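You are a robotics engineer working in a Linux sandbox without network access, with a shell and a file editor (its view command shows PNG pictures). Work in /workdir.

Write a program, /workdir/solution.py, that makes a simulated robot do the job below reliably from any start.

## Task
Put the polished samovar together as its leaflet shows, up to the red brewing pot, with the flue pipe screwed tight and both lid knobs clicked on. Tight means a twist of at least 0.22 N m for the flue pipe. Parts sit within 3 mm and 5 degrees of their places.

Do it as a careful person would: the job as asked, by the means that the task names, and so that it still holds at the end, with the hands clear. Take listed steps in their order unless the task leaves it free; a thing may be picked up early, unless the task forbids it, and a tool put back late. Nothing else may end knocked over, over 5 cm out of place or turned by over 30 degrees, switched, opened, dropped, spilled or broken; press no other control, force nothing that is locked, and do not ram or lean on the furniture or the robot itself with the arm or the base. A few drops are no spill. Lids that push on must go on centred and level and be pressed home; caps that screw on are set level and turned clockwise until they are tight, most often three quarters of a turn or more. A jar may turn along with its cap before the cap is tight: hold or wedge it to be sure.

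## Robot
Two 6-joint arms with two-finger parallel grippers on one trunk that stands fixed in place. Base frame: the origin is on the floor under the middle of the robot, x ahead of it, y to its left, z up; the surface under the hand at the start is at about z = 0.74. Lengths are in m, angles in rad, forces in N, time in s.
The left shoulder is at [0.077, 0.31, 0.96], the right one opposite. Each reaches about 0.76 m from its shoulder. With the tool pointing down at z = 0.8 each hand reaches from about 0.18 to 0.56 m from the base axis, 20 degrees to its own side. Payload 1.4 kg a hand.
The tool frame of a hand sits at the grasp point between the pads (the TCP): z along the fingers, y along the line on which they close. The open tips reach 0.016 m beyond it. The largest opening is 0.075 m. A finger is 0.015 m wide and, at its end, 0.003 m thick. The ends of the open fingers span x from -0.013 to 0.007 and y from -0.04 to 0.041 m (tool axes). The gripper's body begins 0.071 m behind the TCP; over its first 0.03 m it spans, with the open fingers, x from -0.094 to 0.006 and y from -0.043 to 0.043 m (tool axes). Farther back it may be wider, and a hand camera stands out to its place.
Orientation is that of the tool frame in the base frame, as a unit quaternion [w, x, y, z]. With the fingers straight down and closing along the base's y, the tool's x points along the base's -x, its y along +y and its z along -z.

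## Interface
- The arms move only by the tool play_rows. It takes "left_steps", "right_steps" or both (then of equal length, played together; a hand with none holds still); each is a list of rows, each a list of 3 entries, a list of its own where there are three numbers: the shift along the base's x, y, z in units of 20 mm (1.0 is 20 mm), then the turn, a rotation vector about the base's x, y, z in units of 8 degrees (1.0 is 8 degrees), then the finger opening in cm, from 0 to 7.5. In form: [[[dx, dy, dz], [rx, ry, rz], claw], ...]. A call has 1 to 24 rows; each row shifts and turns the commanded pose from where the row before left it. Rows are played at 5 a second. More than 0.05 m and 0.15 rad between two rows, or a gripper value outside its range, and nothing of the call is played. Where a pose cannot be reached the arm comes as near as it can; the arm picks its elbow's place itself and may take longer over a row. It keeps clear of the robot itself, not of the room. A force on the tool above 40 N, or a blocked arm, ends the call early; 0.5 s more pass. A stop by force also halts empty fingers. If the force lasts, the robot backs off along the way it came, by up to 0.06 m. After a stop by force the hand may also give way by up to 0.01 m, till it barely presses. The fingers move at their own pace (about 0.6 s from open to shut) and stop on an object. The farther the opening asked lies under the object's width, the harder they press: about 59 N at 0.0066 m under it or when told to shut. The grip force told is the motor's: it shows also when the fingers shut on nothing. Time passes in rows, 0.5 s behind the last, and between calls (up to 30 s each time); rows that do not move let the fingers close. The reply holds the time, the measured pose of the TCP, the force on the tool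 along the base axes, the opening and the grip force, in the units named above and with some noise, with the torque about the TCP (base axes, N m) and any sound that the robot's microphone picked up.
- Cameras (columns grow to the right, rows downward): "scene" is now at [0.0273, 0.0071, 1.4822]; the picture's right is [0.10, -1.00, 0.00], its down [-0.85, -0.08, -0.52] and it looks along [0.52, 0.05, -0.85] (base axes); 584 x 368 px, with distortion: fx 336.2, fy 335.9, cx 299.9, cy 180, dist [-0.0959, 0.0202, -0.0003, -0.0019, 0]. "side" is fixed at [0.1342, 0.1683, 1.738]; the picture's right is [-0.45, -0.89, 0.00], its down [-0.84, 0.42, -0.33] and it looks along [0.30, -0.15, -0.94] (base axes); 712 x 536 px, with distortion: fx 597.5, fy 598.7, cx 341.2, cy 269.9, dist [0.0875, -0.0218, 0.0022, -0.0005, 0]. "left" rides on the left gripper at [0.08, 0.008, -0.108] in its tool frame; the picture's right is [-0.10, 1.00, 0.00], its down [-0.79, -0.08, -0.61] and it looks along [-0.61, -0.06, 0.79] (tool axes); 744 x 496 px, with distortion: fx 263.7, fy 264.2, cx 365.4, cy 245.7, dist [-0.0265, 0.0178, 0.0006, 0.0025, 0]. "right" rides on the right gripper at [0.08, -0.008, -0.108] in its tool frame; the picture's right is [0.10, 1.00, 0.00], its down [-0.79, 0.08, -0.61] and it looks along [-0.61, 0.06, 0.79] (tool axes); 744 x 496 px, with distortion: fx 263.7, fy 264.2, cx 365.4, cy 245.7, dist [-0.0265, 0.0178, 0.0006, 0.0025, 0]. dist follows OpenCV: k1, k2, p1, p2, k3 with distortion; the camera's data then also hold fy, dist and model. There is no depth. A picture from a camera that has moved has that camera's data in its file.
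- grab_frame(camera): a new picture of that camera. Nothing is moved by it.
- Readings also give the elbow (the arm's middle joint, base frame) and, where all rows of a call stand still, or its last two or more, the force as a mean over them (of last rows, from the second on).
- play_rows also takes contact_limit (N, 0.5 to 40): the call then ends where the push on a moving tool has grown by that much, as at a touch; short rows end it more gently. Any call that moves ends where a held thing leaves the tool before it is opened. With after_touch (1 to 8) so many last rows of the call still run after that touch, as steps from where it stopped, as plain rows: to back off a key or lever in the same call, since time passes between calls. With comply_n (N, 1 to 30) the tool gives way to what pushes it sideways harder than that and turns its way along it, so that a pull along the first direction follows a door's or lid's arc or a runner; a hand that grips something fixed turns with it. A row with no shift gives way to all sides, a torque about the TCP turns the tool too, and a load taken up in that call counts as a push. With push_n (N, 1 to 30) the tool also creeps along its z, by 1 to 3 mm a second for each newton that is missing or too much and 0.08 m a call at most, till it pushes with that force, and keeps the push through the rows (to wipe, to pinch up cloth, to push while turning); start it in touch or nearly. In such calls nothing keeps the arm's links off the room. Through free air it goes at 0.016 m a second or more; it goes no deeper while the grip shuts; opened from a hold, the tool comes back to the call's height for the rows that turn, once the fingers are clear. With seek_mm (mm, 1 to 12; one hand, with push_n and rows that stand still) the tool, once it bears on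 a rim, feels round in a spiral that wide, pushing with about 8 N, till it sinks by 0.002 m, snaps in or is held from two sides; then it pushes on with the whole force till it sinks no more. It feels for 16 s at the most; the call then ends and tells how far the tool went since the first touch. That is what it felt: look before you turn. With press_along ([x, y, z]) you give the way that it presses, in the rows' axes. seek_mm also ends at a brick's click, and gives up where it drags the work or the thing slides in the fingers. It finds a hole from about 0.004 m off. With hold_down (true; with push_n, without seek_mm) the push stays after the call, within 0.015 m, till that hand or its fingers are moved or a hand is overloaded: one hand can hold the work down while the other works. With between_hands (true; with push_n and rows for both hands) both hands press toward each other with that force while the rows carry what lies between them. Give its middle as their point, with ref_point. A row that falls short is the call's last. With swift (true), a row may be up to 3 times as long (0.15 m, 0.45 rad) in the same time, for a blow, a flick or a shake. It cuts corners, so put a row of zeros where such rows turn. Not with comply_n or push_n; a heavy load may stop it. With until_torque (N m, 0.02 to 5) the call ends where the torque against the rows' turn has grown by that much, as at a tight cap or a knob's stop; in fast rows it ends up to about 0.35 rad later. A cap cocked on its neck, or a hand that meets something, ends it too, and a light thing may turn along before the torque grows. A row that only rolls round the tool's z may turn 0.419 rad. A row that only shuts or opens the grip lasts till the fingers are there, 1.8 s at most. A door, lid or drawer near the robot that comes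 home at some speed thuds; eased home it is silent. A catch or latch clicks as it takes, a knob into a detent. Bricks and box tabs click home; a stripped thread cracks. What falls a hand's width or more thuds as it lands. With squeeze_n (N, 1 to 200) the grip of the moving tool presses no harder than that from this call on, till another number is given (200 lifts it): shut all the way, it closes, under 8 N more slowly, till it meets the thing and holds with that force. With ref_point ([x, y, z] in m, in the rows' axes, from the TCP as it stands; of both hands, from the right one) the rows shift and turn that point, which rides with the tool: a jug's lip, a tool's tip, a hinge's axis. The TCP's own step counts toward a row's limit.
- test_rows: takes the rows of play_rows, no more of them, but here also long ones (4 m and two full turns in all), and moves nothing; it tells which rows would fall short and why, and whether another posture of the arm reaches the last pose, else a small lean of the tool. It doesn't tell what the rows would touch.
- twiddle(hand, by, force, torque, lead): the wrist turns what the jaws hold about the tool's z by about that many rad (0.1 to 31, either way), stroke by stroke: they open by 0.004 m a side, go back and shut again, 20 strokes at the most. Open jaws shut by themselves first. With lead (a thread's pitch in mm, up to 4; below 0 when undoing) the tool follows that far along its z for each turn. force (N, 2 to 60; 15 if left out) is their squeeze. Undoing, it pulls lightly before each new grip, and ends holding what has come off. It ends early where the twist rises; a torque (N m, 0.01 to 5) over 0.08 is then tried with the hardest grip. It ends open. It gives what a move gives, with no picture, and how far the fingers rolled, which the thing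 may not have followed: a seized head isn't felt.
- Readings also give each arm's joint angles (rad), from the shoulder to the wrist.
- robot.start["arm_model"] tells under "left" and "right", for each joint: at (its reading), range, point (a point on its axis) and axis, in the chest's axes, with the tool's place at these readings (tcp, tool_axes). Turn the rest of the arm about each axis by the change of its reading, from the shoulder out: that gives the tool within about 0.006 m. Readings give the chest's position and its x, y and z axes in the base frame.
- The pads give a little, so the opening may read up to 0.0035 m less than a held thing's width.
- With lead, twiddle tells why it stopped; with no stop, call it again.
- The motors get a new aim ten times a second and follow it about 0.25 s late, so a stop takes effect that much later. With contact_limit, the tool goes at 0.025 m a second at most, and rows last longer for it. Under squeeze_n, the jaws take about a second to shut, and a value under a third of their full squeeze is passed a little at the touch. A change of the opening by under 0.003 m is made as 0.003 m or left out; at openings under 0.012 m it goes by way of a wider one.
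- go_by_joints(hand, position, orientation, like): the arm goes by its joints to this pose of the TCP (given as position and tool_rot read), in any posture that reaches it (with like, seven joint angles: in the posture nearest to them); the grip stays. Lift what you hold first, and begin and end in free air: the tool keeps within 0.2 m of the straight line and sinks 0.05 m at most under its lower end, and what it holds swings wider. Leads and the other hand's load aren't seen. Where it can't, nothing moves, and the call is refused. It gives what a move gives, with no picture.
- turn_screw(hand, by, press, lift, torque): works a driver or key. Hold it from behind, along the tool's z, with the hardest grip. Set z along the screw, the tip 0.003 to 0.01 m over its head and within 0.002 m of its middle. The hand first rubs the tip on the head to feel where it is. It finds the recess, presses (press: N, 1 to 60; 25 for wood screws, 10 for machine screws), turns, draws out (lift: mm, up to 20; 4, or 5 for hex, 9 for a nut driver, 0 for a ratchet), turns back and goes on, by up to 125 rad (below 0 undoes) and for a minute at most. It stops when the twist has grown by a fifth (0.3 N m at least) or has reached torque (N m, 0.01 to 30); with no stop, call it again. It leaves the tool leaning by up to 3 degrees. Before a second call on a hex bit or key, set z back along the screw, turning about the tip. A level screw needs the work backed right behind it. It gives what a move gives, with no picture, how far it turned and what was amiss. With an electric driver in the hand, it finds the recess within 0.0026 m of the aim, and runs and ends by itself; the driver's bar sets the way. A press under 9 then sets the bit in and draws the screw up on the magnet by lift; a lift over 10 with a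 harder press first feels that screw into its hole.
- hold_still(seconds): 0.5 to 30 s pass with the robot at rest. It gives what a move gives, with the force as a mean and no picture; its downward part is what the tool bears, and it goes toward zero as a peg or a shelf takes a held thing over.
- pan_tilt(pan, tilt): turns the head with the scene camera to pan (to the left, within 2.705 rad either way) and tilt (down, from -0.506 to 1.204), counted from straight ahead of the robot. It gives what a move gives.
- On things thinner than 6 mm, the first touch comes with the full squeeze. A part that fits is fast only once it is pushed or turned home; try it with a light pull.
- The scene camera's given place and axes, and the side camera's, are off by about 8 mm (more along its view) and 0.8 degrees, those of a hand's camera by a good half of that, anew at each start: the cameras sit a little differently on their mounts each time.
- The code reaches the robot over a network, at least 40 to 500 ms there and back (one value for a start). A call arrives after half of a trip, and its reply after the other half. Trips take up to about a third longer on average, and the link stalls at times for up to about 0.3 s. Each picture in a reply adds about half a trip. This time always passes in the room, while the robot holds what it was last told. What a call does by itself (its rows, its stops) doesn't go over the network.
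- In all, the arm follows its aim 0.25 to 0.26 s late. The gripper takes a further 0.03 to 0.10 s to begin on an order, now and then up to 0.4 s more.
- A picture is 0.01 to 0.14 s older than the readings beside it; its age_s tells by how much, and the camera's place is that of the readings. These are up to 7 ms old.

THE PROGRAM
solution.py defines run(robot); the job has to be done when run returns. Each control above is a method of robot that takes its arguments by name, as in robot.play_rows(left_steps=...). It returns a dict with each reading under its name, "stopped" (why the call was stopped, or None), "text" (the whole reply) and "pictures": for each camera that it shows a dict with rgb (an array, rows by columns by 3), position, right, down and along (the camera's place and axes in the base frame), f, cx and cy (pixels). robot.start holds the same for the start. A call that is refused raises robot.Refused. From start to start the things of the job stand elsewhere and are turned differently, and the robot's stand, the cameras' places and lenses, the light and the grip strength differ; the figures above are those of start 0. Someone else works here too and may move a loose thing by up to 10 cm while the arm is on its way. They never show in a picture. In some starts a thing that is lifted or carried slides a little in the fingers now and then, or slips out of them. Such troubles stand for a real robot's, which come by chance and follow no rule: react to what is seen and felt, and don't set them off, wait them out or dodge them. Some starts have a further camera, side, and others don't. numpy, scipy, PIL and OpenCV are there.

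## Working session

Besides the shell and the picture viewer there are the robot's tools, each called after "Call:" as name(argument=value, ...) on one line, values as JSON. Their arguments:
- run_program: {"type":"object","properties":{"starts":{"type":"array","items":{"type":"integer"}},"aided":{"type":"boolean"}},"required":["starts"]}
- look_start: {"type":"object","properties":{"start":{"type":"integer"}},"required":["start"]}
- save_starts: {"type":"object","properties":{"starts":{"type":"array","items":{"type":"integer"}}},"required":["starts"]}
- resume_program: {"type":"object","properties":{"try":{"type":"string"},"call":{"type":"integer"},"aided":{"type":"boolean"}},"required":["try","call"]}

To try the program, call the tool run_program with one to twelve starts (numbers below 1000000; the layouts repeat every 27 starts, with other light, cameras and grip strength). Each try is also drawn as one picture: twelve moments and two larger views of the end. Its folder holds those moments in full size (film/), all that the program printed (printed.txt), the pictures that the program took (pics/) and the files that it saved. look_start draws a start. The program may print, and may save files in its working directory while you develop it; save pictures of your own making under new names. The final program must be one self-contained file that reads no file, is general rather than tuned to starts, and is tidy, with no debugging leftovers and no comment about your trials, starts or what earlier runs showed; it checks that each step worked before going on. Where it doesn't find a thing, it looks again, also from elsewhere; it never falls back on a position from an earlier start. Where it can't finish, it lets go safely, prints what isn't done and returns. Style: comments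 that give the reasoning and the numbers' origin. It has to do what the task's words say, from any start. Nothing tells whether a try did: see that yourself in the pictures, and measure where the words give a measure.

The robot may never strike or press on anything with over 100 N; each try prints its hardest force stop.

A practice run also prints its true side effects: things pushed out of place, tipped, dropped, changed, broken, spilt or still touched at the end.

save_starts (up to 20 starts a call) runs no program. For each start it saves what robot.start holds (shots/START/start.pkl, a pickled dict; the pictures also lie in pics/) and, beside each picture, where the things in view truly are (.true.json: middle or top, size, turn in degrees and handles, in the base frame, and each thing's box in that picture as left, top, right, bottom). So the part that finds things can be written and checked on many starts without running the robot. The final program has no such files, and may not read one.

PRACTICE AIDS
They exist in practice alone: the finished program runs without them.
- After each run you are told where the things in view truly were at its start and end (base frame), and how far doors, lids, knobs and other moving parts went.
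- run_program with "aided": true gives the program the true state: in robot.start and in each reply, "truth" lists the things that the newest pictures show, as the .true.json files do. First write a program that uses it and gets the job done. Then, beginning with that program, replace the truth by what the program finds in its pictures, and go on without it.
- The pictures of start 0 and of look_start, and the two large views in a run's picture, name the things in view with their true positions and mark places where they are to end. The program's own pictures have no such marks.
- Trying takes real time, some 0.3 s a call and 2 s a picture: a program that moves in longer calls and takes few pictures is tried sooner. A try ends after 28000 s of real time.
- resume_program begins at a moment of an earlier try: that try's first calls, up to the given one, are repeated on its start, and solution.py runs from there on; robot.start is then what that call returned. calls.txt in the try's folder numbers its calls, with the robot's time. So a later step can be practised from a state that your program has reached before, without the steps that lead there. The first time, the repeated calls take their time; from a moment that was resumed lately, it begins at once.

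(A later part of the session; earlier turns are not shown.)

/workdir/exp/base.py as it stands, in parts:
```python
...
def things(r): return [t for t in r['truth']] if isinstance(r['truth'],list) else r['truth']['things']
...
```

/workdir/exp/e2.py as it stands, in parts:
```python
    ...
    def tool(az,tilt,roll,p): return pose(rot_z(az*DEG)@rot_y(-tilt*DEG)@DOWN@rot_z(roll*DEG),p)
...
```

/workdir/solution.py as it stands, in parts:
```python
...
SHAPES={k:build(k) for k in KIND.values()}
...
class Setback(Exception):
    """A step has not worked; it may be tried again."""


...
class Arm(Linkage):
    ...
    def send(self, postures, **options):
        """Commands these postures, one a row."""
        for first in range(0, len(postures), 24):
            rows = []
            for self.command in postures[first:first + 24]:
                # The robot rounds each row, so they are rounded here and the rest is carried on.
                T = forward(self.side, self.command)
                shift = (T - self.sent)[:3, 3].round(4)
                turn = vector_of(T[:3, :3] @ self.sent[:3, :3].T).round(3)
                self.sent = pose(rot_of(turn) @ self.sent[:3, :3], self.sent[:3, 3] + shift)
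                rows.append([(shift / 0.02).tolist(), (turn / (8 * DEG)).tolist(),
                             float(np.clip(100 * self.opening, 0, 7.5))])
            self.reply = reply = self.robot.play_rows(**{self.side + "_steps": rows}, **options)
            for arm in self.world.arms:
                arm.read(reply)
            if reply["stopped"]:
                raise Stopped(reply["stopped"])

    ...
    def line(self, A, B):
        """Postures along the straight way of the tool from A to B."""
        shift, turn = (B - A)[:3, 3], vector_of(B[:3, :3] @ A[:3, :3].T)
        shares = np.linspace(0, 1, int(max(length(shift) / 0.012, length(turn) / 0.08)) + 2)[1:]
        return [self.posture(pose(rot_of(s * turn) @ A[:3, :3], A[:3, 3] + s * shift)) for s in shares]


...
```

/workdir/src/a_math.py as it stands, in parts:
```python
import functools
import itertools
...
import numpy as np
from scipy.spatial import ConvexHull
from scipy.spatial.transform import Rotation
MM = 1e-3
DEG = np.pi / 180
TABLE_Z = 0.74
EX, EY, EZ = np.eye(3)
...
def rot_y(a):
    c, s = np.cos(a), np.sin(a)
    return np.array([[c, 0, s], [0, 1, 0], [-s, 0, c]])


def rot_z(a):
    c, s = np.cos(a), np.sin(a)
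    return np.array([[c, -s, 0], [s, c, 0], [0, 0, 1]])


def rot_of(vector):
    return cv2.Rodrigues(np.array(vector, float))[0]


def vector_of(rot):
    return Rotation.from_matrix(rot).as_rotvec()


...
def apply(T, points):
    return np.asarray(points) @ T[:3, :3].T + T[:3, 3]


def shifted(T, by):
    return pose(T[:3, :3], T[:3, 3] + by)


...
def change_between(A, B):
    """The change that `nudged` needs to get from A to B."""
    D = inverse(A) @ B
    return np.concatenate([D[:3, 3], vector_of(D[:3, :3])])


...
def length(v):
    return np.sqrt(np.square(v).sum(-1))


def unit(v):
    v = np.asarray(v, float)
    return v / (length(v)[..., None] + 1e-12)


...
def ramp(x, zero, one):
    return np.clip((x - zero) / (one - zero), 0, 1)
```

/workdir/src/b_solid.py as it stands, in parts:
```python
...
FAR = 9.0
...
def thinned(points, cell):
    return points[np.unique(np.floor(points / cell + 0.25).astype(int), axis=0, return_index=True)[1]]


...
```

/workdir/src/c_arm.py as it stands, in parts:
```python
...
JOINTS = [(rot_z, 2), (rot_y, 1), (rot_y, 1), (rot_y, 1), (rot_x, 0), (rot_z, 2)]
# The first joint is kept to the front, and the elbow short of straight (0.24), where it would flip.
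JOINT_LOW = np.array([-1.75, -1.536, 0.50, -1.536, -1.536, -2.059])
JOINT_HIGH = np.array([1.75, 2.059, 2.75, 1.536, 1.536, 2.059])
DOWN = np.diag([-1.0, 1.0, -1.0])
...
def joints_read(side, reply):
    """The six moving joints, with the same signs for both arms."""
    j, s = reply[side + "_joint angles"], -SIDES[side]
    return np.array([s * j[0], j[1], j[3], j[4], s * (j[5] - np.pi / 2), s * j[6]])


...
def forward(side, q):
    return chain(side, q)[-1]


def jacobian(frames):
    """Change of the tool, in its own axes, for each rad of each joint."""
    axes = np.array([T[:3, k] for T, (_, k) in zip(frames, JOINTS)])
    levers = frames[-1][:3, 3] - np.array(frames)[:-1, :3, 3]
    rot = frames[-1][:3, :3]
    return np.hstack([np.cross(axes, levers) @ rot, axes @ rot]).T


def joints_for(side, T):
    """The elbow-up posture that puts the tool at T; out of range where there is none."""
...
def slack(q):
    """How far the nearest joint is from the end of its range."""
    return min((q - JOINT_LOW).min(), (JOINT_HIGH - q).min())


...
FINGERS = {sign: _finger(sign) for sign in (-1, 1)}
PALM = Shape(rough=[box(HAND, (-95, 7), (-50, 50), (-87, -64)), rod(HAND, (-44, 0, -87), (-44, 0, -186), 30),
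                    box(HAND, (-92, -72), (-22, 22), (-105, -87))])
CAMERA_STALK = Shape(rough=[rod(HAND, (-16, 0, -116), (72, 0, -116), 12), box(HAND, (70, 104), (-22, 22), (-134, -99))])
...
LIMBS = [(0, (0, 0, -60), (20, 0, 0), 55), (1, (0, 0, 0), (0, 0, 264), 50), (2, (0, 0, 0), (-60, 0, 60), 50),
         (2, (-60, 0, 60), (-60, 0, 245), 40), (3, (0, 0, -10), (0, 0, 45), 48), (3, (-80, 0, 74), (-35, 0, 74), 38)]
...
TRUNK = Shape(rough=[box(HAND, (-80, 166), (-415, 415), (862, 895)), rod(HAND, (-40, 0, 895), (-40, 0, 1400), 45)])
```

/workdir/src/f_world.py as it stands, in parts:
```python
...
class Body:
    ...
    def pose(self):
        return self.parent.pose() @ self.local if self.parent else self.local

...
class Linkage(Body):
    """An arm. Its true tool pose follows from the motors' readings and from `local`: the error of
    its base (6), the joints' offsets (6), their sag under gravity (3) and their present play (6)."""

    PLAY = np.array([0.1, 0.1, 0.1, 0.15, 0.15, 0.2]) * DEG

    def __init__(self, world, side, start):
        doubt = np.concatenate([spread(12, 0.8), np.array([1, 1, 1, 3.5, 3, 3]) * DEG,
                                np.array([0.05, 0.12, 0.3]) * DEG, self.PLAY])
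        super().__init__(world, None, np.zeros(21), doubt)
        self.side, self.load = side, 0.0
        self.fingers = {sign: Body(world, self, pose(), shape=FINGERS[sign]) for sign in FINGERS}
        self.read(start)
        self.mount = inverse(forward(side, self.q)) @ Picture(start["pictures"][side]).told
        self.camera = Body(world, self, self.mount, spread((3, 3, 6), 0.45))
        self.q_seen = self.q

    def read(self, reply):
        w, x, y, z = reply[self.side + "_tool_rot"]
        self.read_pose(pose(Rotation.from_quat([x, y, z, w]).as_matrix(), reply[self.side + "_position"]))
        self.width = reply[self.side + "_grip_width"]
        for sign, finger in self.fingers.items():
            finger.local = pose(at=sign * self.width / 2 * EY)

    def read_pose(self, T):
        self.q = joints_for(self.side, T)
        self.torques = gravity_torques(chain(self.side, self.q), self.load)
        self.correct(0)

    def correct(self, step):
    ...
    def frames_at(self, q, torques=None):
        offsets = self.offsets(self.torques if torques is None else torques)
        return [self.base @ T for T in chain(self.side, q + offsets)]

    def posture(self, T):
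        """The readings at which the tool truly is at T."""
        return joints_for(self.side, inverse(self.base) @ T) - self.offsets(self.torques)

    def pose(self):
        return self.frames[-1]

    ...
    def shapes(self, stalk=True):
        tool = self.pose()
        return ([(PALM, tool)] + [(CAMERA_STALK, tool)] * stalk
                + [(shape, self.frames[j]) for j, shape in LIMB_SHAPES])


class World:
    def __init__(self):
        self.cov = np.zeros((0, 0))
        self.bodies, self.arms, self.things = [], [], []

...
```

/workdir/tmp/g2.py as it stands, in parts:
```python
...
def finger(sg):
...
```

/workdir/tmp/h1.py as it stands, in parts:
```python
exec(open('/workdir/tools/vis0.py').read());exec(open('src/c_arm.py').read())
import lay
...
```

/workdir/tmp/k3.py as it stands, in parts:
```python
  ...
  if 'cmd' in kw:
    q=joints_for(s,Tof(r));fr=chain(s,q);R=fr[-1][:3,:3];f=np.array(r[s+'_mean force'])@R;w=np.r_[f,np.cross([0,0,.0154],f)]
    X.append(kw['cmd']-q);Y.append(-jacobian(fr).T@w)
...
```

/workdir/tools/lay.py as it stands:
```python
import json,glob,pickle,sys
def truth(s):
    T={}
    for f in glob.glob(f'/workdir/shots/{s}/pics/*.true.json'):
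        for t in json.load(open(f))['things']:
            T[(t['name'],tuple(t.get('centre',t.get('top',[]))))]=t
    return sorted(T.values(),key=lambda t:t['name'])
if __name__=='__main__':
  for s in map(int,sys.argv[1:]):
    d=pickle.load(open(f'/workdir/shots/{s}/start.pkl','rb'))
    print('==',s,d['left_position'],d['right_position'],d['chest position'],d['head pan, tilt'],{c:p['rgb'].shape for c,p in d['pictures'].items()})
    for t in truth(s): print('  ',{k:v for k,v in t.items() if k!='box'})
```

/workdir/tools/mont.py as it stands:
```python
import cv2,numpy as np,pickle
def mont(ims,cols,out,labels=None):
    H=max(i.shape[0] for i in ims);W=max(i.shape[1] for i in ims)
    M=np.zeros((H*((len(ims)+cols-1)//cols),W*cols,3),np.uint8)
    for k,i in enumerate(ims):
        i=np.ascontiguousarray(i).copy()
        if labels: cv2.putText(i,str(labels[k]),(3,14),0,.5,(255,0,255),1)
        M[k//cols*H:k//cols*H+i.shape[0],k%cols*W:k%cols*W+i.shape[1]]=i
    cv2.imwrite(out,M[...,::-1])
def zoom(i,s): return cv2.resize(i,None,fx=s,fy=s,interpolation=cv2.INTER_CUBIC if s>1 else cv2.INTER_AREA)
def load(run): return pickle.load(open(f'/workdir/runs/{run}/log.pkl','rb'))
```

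View /workdir/tmp/a.png

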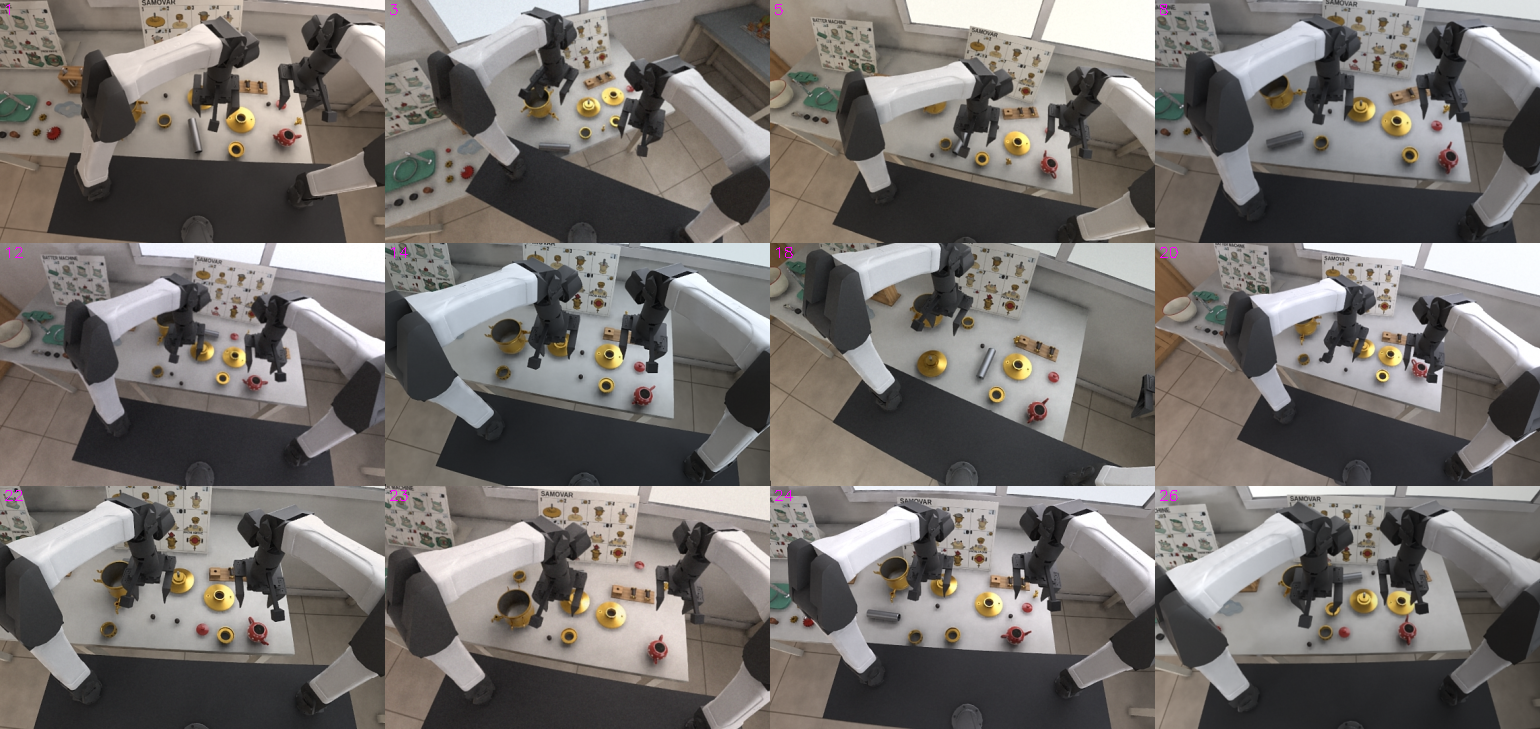

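```bash
cd /workdir; python - <<'E'
s=open('src/f_world.py').read()
s=s.replace("""    PLAY = np.array([0.1, 0.1, 0.1, 0.15, 0.15, 0.2]) * DEG
""","""    PLAY = np.array([0.07, 0.08, 0.08, 0.12, 0.12, 0.2]) * DEG
    BACKLASH = 0.15 * DEG  # of the first joint, either way; gravity takes up that of the others
""")
s=s.replace("self.side, self.load = side, 0.0","self.side, self.load, self.q = side, 0.0, joints_read(side, start)")
s=s.replace("""        self.q = joints_for(self.side, T)
""","""        q = joints_for(self.side, T)
        q[0] = np.clip(self.q[0], q[0] - self.BACKLASH, q[0] + self.BACKLASH)
        self.q = q
""")
open('src/f_world.py','w').write(s)
s=open('src/c_arm.py').read()
s=s.replace("[1.75, 2.059, 2.75,","[1.75, 1.62, 2.75,").replace("# The first joint is kept to the front, and the elbow short of straight (0.24), where it would flip.","# The first joint is kept to the front, the second off the trunk's plate, and the elbow short of\n# straight (0.24), where it would flip.")
open('src/c_arm.py','w').write(s)
E
cat > src/g_motion.py <<'E'
# ----------------------------------------------------------------------------
# Moving an arm
# ----------------------------------------------------------------------------

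class Setback(Exception):
    """A step has not worked; it may be tried again."""


class Arm(Linkage):
    # The joints are springs (N m / rad), and friction holds them this far (rad) behind their command.
    STIFFNESS = np.array([80, 80, 80, 10, 10, 10])
    FRICTION = np.array([0.007, 0.015, 0.008, 0.005, 0.005, 0.005])

    def __init__(self, robot, world, side):
        super().__init__(world, side, robot.start)
        world.arms.append(self)
        self.robot, self.reply = robot, robot.start
        self.command, self.sent = self.q, forward(side, self.q)
        self.lag = np.array([self.FRICTION, -self.FRICTION])  # as learnt, for each way of turning
        self.opening = 75 * MM
        self.held = None

    def take_in(self, reply):
        self.reply = reply
        for arm in self.world.arms:
            arm.read(reply)

    def send(self, postures, **options):
        """Commands these postures, one a row."""
        for first in range(0, len(postures), 24):
            rows = []
            for self.command in postures[first:first + 24]:
                # The robot rounds each row, so they are rounded here and the rest is carried on.
                T = forward(self.side, self.command)
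                shift = (T - self.sent)[:3, 3].round(4)
                turn = vector_of(T[:3, :3] @ self.sent[:3, :3].T).round(3)
                self.sent = pose(rot_of(turn) @ self.sent[:3, :3], self.sent[:3, 3] + shift)
                rows.append([(shift / 0.02).tolist(), (turn / (8 * DEG)).tolist(),
                             float(np.clip(100 * self.opening, 0, 7.5))])
            self.take_in(self.robot.play_rows(**{self.side + "_steps": rows}, **options))
            if why := self.reply["stopped"]:
                self.resume()
                raise Setback(why)

    def resume(self):
        """Rows are relative, so after a stop the command is made a known pose again."""
        self.command = self.q + self.yield_to(self.q)
        self.sent = forward(self.side, self.command)
        x, y, z, w = Rotation.from_matrix(self.sent[:3, :3]).as_quat().tolist()
        try:
            self.take_in(self.robot.go_by_joints(
                hand=self.side, position=self.sent[:3, 3].tolist(), orientation=[w, x, y, z],
                like=self.reply[self.side + "_joint angles"]))
        except self.robot.Refused:
            pass  # the stop has left the command near the tool, and the lag that is learnt takes up the rest

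    def yield_to(self, q, push=0.0):
        """How far the joints give way under the load, and when it is pressed down with `push` N."""
        frames = self.frames_at(q)
        up, wrench = frames[-1][2, :3], np.zeros(6)
        if self.held:
            for force, spot in ((9.81 * self.load, self.held.shape.centre), (-push, np.zeros(3))):
                wrench += force * np.r_[up, np.cross(apply(self.held.local, spot), up)]
        return jacobian(frames).T @ wrench / self.STIFFNESS

    def follow(self, postures, pace, push=0.0, learn=False, **options):
        """Goes through the postures at `pace` m a row, leading each joint by its friction."""
        way = np.vstack([self.q, postures])
        turning = np.clip(np.diff(way, axis=0) / 1.5e-3, -1, 1)
        aims = [q + self.yield_to(q, push) + self.lag[0] * (1 + t) / 2 + self.lag[1] * (1 - t) / 2
                for q, t in zip(way[1:], turning)]
        aims = np.clip(aims, JOINT_LOW - [0, 0, 0.1, 0, 0, 0], JOINT_HIGH)
        self.send(paced(self.side, np.vstack([self.command, aims]), pace), **options)
        if learn:
            self.lag += 0.5 * np.clip(way[-1] - self.q, -0.015, 0.015) * [turning[-1] == 1, turning[-1] == -1]
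            self.lag = np.clip(self.lag, -0.04, 0.04)

    def line(self, A, B):
        """Postures along the straight way of the tool from A to B."""
        shift, turn = (B - A)[:3, 3], vector_of(B[:3, :3] @ A[:3, :3].T)
        shares = np.linspace(0, 1, int(max(length(shift) / 0.015, length(turn) / 0.1)) + 2)[1:]
        return [self.posture(pose(rot_of(s * turn) @ A[:3, :3], A[:3, 3] + s * shift)) for s in shares]

    def glide(self, T, pace=8 * MM, **options):
        """Moves the tool straight to T."""
        postures = self.line(self.pose(), T)
        if slack(postures[-1]) < -0.03:
            raise Setback("the hand cannot reach there")
        self.follow(postures, pace, **options)

    def settle(self, T, within=0.6 * MM, tries=4):
        """Moves the tool straight to T in free air, and again until it is there."""
        for _ in range(tries):
            self.glide(T, learn=True)
            if length((T - self.pose())[:3, 3] * [1, 1, 0.35]) < within:
                break

    def set_opening(self, opening, step=75 * MM):
        """Moves the fingers, by `step` at a time."""
        for self.opening in np.linspace(self.opening, opening, int(abs(opening - self.opening) / step) + 2)[1:]:
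            self.send([self.command])

    def force(self):
        self.send([self.command] * 3)
        return np.array(self.reply[self.side + "_mean force"])


def refined(postures, step):
    return np.vstack([postures[:1]] + [np.linspace(a, b, int(np.abs(b - a).max() / step) + 2)[1:]
                                       for a, b in zip(postures, postures[1:])])


def paced(side, postures, pace):
    """One posture a row, along straight lines in joint space."""
    fine = refined(postures, 0.04)
    tools = [forward(side, q) for q in fine]
    steps = np.array([change_between(A, B) for A, B in zip(tools, tools[1:])])
    rows = np.r_[0, np.maximum(length(steps[:, :3]) / pace, length(steps[:, 3:]) / 0.105).cumsum()]
    # Start and stop gently; the fastest row is then 1.3 times the mean, still under 0.15 rad.
    share = np.linspace(0, 1, int(rows[-1]) + 2)[1:]
    marks = rows[-1] * (share - 0.3 * np.sin(2 * np.pi * share) / (2 * np.pi))
    return np.column_stack([np.interp(marks, rows, joint) for joint in fine.T])


E
cat > src/h_parts.py <<'E'
# ----------------------------------------------------------------------------
# The parts, and the ways in which each can be held
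# ----------------------------------------------------------------------------

TURNS = 24  # directions round a part's axis that are tried
PAD = np.array([-1, 0, 7]) * MM  # the middle of a fingertip's pad, in the tool's frame
TIP_CORNERS = np.array([[6.4, 0, 15.4], [-5, 0, 15.4]]) * MM


def turned(T, steps):
    return T @ pose(rot_z(2 * np.pi * steps / TURNS))


class Grip:
    """The tool in a part's frame. The fingers close along y and are tilted about it by `tilt`
    degrees, camera down; their tips end at the height `tips`, or their pads lie at `pads`.
    `sides` are the steps by which this may be turned round the part. Lengths are in mm."""

    def __init__(self, tilt, width, opening, tips=None, pads=None, aside=0, sides=range(TURNS), cost=0):
        rot = rot_y(-tilt * DEG) @ DOWN
        height = pads * MM if tips is None else tips * MM - ((TIP_CORNERS - PAD) @ rot[2]).min()
        self.tool = pose(rot, np.array([0, aside * MM, height]) - rot @ PAD)
        self.width, self.opening, self.sides, self.cost = width * MM, opening * MM, sides, cost


def grips(*size, tilts=(-30, -15, 0, 12, 24, 36, 45, 52), **where):
    return [Grip(tilt, *size, **where) for tilt in tilts]


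ACROSS = (0, TURNS // 2)
NEARLY_ACROSS = [side + step for side in ACROSS for step in range(-3, 4)]
PIPE_END = Grip(0, 34, 56, tips=112)


@dataclasses.dataclass
class Kind:
    name: str
    shape: Shape
    kg: float = 0
    fold: int = TURNS  # how often it looks the same in a full turn
    grips: list = ()


FOOT = Kind("foot", SHAPES["foot"], 0.2, 4, grips(9.4, 35, tips=50))  # by its stud
RING = Kind("vent ring", SHAPES["ring"], 0.04, TURNS, grips(54, 75, tips=5))
URN = Kind("urn", SHAPES["urn"], 0.3, 1, [  # by its wall, away from the brackets
    grip for aside in (-58, 58)
    for grip in grips(3, 30, tilts=(0, 15, 30), tips=90, aside=aside, sides=NEARLY_ACROSS)])
PIPE = Kind("flue pipe", SHAPES["pipe"], 0.1, TURNS, grips(34, 54, tilts=(-60, -45, 45, 58, 70, 82), pads=112))
HANDLE = Kind("handle", SHAPES["handle"], 0.01, TURNS, grips(16.6, 25, tilts=range(42, 139, 12), pads=0))
KEY = Kind("tap key", SHAPES["key"], 0.02, 2, grips(4.5, 26, tips=28, sides=ACROSS))  # by its flat bow
LID = Kind("lid", SHAPES["lid"], 0.1, 2, grips(44, 58, tips=18))  # by its collar
KNOB = Kind("lid knob", SHAPES["knob"], 0.005, TURNS, grips(18, 30, tips=3.5))
CROWN = Kind("crown", SHAPES["crown"], 0.05, TURNS, grips(61, 75, tips=12))
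POT = Kind("brewing pot", SHAPES["pot"], 0.1, 1, grips(72, 75, tips=18, sides=NEARLY_ACROSS))
CAP = Kind("brewing pot lid", SHAPES["cap"], 0.02, TURNS, grips(15, 34, tips=16))  # by its knob
HOLDER = Kind("polishing holder", SHAPES["holder"], fold=1)


class Thing(Body):
    def __init__(self, world, kind):
        super().__init__(world, None, pose(), np.zeros(6), kind.shape)
        world.things.append(self)
        self.kind, self.found = kind, False

    def __str__(self):
        return "the " + self.kind.name

    def middle(self):
        return apply(self.pose(), self.shape.centre)

    def skin(self):
        return apply(self.pose(), self.shape.skin)


E
cat > src/i_space.py <<'E'
# ----------------------------------------------------------------------------
# Keeping clear of things, and finding a way between them
# ----------------------------------------------------------------------------

REACH_SLACK = 0.07  # rad kept from the joints' ends, for friction, load and corrections
WAY_CLEARANCE = 20 * MM  # a moving hand trails its command by 10 mm and more
TIGHTEST = 2.6 * MM  # skins that cross have points nearer than this


@functools.cache
def hand_balls(opening):
    """Points on a hand, and a margin for each that grows with its distance from the tips."""
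    points = np.vstack([PALM.skin, CAMERA_STALK.skin]
                       + [shape.skin + sign * opening / 2 * EY for sign, shape in FINGERS.items()])
    points = np.vstack([thinned(points[(low < points[:, 2]) & (points[:, 2] <= high)], cell * MM)
                        for low, high, cell in ((-0.008, 1, 4), (-0.04, -0.008, 9), (-1, -0.04, 17))])
    return np.column_stack([points, np.minimum(0.07 * (0.0154 - points[:, 2]), 8 * MM)])


@functools.cache
def limb_balls():
    return [(joint, np.column_stack([np.linspace(a, b, int(length(np.subtract(b, a)) / 25) + 2)]) * MM, r * MM)
            for joint, a, b, r in LIMBS if joint > 1]


@functools.cache
def coarse_skin(shape):
    return thinned(shape.skin, max(shape.radius / 6, 4 * MM))


class Space:
    """What one arm has to keep clear of, as a cloud of points."""

    def __init__(self, arm, but=(), other_arm=True):
        self.arm = arm
        clouds = [TRUNK.skin] + [thing.skin() for thing in arm.world.things
                                 if thing.found and thing not in but and thing is not arm.held]
        for other in arm.world.arms:
            if other_arm and other is not arm:
                clouds += [apply(T, shape.skin) for shape, T in other.shapes()]
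                clouds += [apply(finger.pose(), finger.shape.skin) for finger in other.fingers.values()]
        self.tree = cKDTree(np.vstack(clouds + arm.world.clutter), balanced_tree=False, compact_nodes=False)

    def gaps(self, q, opening, within, load=None):
        """Clearance of each point of the arm, and of the thing `load` in its hand, up to `within`."""
        frames, hand = self.arm.frames_at(q), hand_balls(round(opening, 3))
        groups = [(apply(frames[-1], hand[:, :3]), hand[:, 3])]
        groups += [(apply(frames[joint], points), radius) for joint, points, radius in limb_balls()]
        if load:
            groups.append((apply(frames[-1] @ load.local, coarse_skin(load.shape)), 0))
        gaps = [np.minimum(self.tree.query(points, distance_upper_bound=within + np.max(margin))[0],
                           points[:, 2] - TABLE_Z) - margin for points, margin in groups]
        return np.minimum(np.concatenate(gaps), within)

    def gap(self, q):
        arm = self.arm
        return self.gaps(q, arm.width if arm.held else arm.opening, 40 * MM, arm.held).min()

    def way_to(self, goal):
        """Postures that lead the arm to `goal`, by the shortest clear way through some above its ends."""
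        arm = self.arm
        nodes = [arm.q, goal]
        for q in nodes[:2]:
            T, inward = arm.frames_at(q)[-1], rot_z(q[0]) @ -EX
            above = [arm.posture(shifted(T, up * EZ + back * inward))
                     for up in (0.03, 0.08, 0.15, 0.23) for back in (0, 0.06, 0.14)]
            above += [np.r_[q[0], 0.1, elbow, bend, q[4:]] for elbow, bend in ((1.5, 1.1), (1.2, 1.1))]
            nodes += [each for each in above if slack(each) > REACH_SLACK]
        gaps = np.array([self.gap(q) for q in nodes])
        # By about this much (m) the farthest point moves for each rad of each joint.
        sweeps = np.array(nodes) * [0.55, 0.55, 0.4, 0.3, 0.22, 0.16]
        apart = length(sweeps[:, None] - sweeps)

        @functools.cache
        def clear(i, j, clearance):
            # The ends lie near things, so less room is asked for there.
            done = 0
            while done < apart[i, j]:
                need = min(clearance, *(0.6 * gaps[k] + 0.08 * far - 1 * MM if k < 2 else FAR
                                        for k, far in ((i, done), (j, apart[i, j] - done))))
                spare = self.gap(nodes[i] + (nodes[j] - nodes[i]) * done / apart[i, j]) - need
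                if spare < 0:
                    return False
                done += spare + max(need, 8 * MM)
            return True

        for clearance in (WAY_CLEARANCE, WAY_CLEARANCE / 2):
            usable = np.r_[True, True, gaps[2:] > clearance]
            costs = (apart + 0.05) * np.outer(usable, usable)
            while True:
                onward = dijkstra(costs, indices=1, return_predecessors=True)[1]
                way = [0]
                while way[-1] not in (1, -9999):
                    way.append(onward[way[-1]])
                if way[-1] != 1:
                    break
                blocked = next((leg for leg in zip(way, way[1:]) if not clear(*leg, clearance)), None)
                if blocked is None:
                    return [nodes[i] for i in way[1:]]
                costs[blocked] = costs[blocked[::-1]] = 0
        raise Setback(f"the {arm.side} arm finds no clear way")


# ----------------------------------------------------------------------------
# Choosing the hand and the grip for a move
# ----------------------------------------------------------------------------

def way_in(tool):
    """The fingers come from as nearly above as they can without sweeping sideways."""
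    return unit(EZ - tool[2, 1] * tool[:3, 1])


def effort(space, tool, opening, rise):
    """How awkward it is to work with the tool at this pose, and to rise from it."""
    if tool[2, 2] > 0 or abs(tool[2, 1]) > 0.55:
        return np.inf
    low = space.arm.posture(tool)
    if slack(low) < REACH_SLACK:
        return np.inf
    high = space.arm.posture(shifted(tool, rise * way_in(tool)))
    if slack(high) < REACH_SLACK:
        return np.inf
    gaps = space.gaps(low, opening, 20 * MM)
    if gaps.min() < TIGHTEST or space.gaps(high, opening, 20 * MM).min() < TIGHTEST:
        return np.inf
    # A nearly straight elbow magnifies the motors' jitter; a leaning hand sees less well and
    # meets the part askew.
    return (np.square(1 - gaps / (20 * MM)).sum() / 25 + 3 * ramp(min(low[2], high[2]), 1.3, 0.6) ** 2
            + ramp(min(slack(low), slack(high)), 0.4, REACH_SLACK) + 0.1 * low[5] ** 2
            + 2 * (1 + tool[2, 2]) + 6 * abs(tool[2, 1]))


@dataclasses.dataclass
class Move:
    cost: float
    arm: Arm
    grip: Grip
    side: int  # steps by which the grip is turned round the part
    goal: int  # index of the goal
    turn: int  # steps by which the part is turned against that goal


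def moves(thing, goals, turns, rise, grips):
    """The ways of taking `thing` to one of the poses `goals`, turned by any of `turns`; best first."""
    found, start = [], thing.pose()
    for arm in thing.world.arms:
        space = Space(arm, but=[thing], other_arm=False)

        @functools.cache
        def rated(grip, goal, steps):
            T = start if goal is None else goals[goal]
            return effort(space, turned(T, steps) @ grip.tool, grip.opening, 45 * MM if goal is None else rise)

        for grip in grips:
            for side in grip.sides:
                if rated(grip, None, side) < np.inf:
                    found += [Move(grip.cost + rated(grip, None, side) + rated(grip, goal, (side + turn) % TURNS),
                                   arm, grip, side, goal, turn) for goal in range(len(goals)) for turn in turns]
    return sorted((move for move in found if move.cost < np.inf), key=lambda move: move.cost)


E
sed -i 's/^import functools/import dataclasses\nimport functools/; s/^from scipy.spatial import ConvexHull/from scipy.sparse.csgraph import dijkstra\nfrom scipy.spatial import ConvexHull, cKDTree/' src/a_math.py
sed -i 's/        self.bodies, self.arms, self.things = \[\], \[\], \[\]/&\n        self.clutter = []  # clouds of points that stand for things outside the job/' src/f_world.py
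python - <<'E'
import sys;sys.path.insert(0,'/workdir/tools')
import lay,pickle
print([t for t in lay.truth(24) if 'leaf' in t['name']])
from mont import *
L=load('011_start0');print([t['name'] for t in L[0][2]['truth']]);print(L[0][2]['text'][-900:])
E
```

```text
[{'name': 'samovar leaflet', 'centre': [0.675, 0.131, 0.873], 'size': [0.42, 0.193, 0.265], 'yaw': -92.0, 'tilt': 0, 'foot_top_z': [0.74, 1.005], 'box': [248, 293, 557, 500]}]
['samovar foot', 'vent ring', 'samovar urn', 'tap key', 'samovar handle', 'samovar handle', 'samovar lid', 'samovar crown', 'red brewing pot', 'brewing pot lid', 'flue pipe', 'lid knob', 'lid knob', 'large gear', 'gear cover', 'paddle beater']
t: 0.0
left_position: [0.2707, 0.4485, 0.9669]
left_tool_rot: [0.0, -0.002, 1.0, 0.004]
left_force: [0.4, -0.6, -1.4]
left_moment: [0.0, 0.0, 0.02]
left_grip_width: 0.0749
left_gripper_force: 0.0
left_joint angles: [-0.524, 0.086, 0.0, 1.789, 1.264, 1.578, -0.52]
left_elbow: [0.097, 0.321, 1.2231]
right_position: [0.2944, -0.1593, 0.9951]
right_tool_rot: [0.005, 0.0, 1.0, 0.007]
right_force: [0.5, -0.5, 0.4]
right_moment: [0.02, 0.0, -0.01]
right_grip_width: 0.0749
right_gripper_force: 0.1
right_joint angles: [0.463, 0.138, 0.0, 1.616, 1.372, 1.562, 0.463]
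right_elbow: [0.111, -0.2749, 1.2209]
chest position: [-0.0001, -0.0, 0.9599]
chest axes: [[1.0, 0.0, 0.0], [0.0, 1.0, 0.0], [0.0, 0.0, 1.0]]
head pan, tilt: [0.098, 1.025]
```

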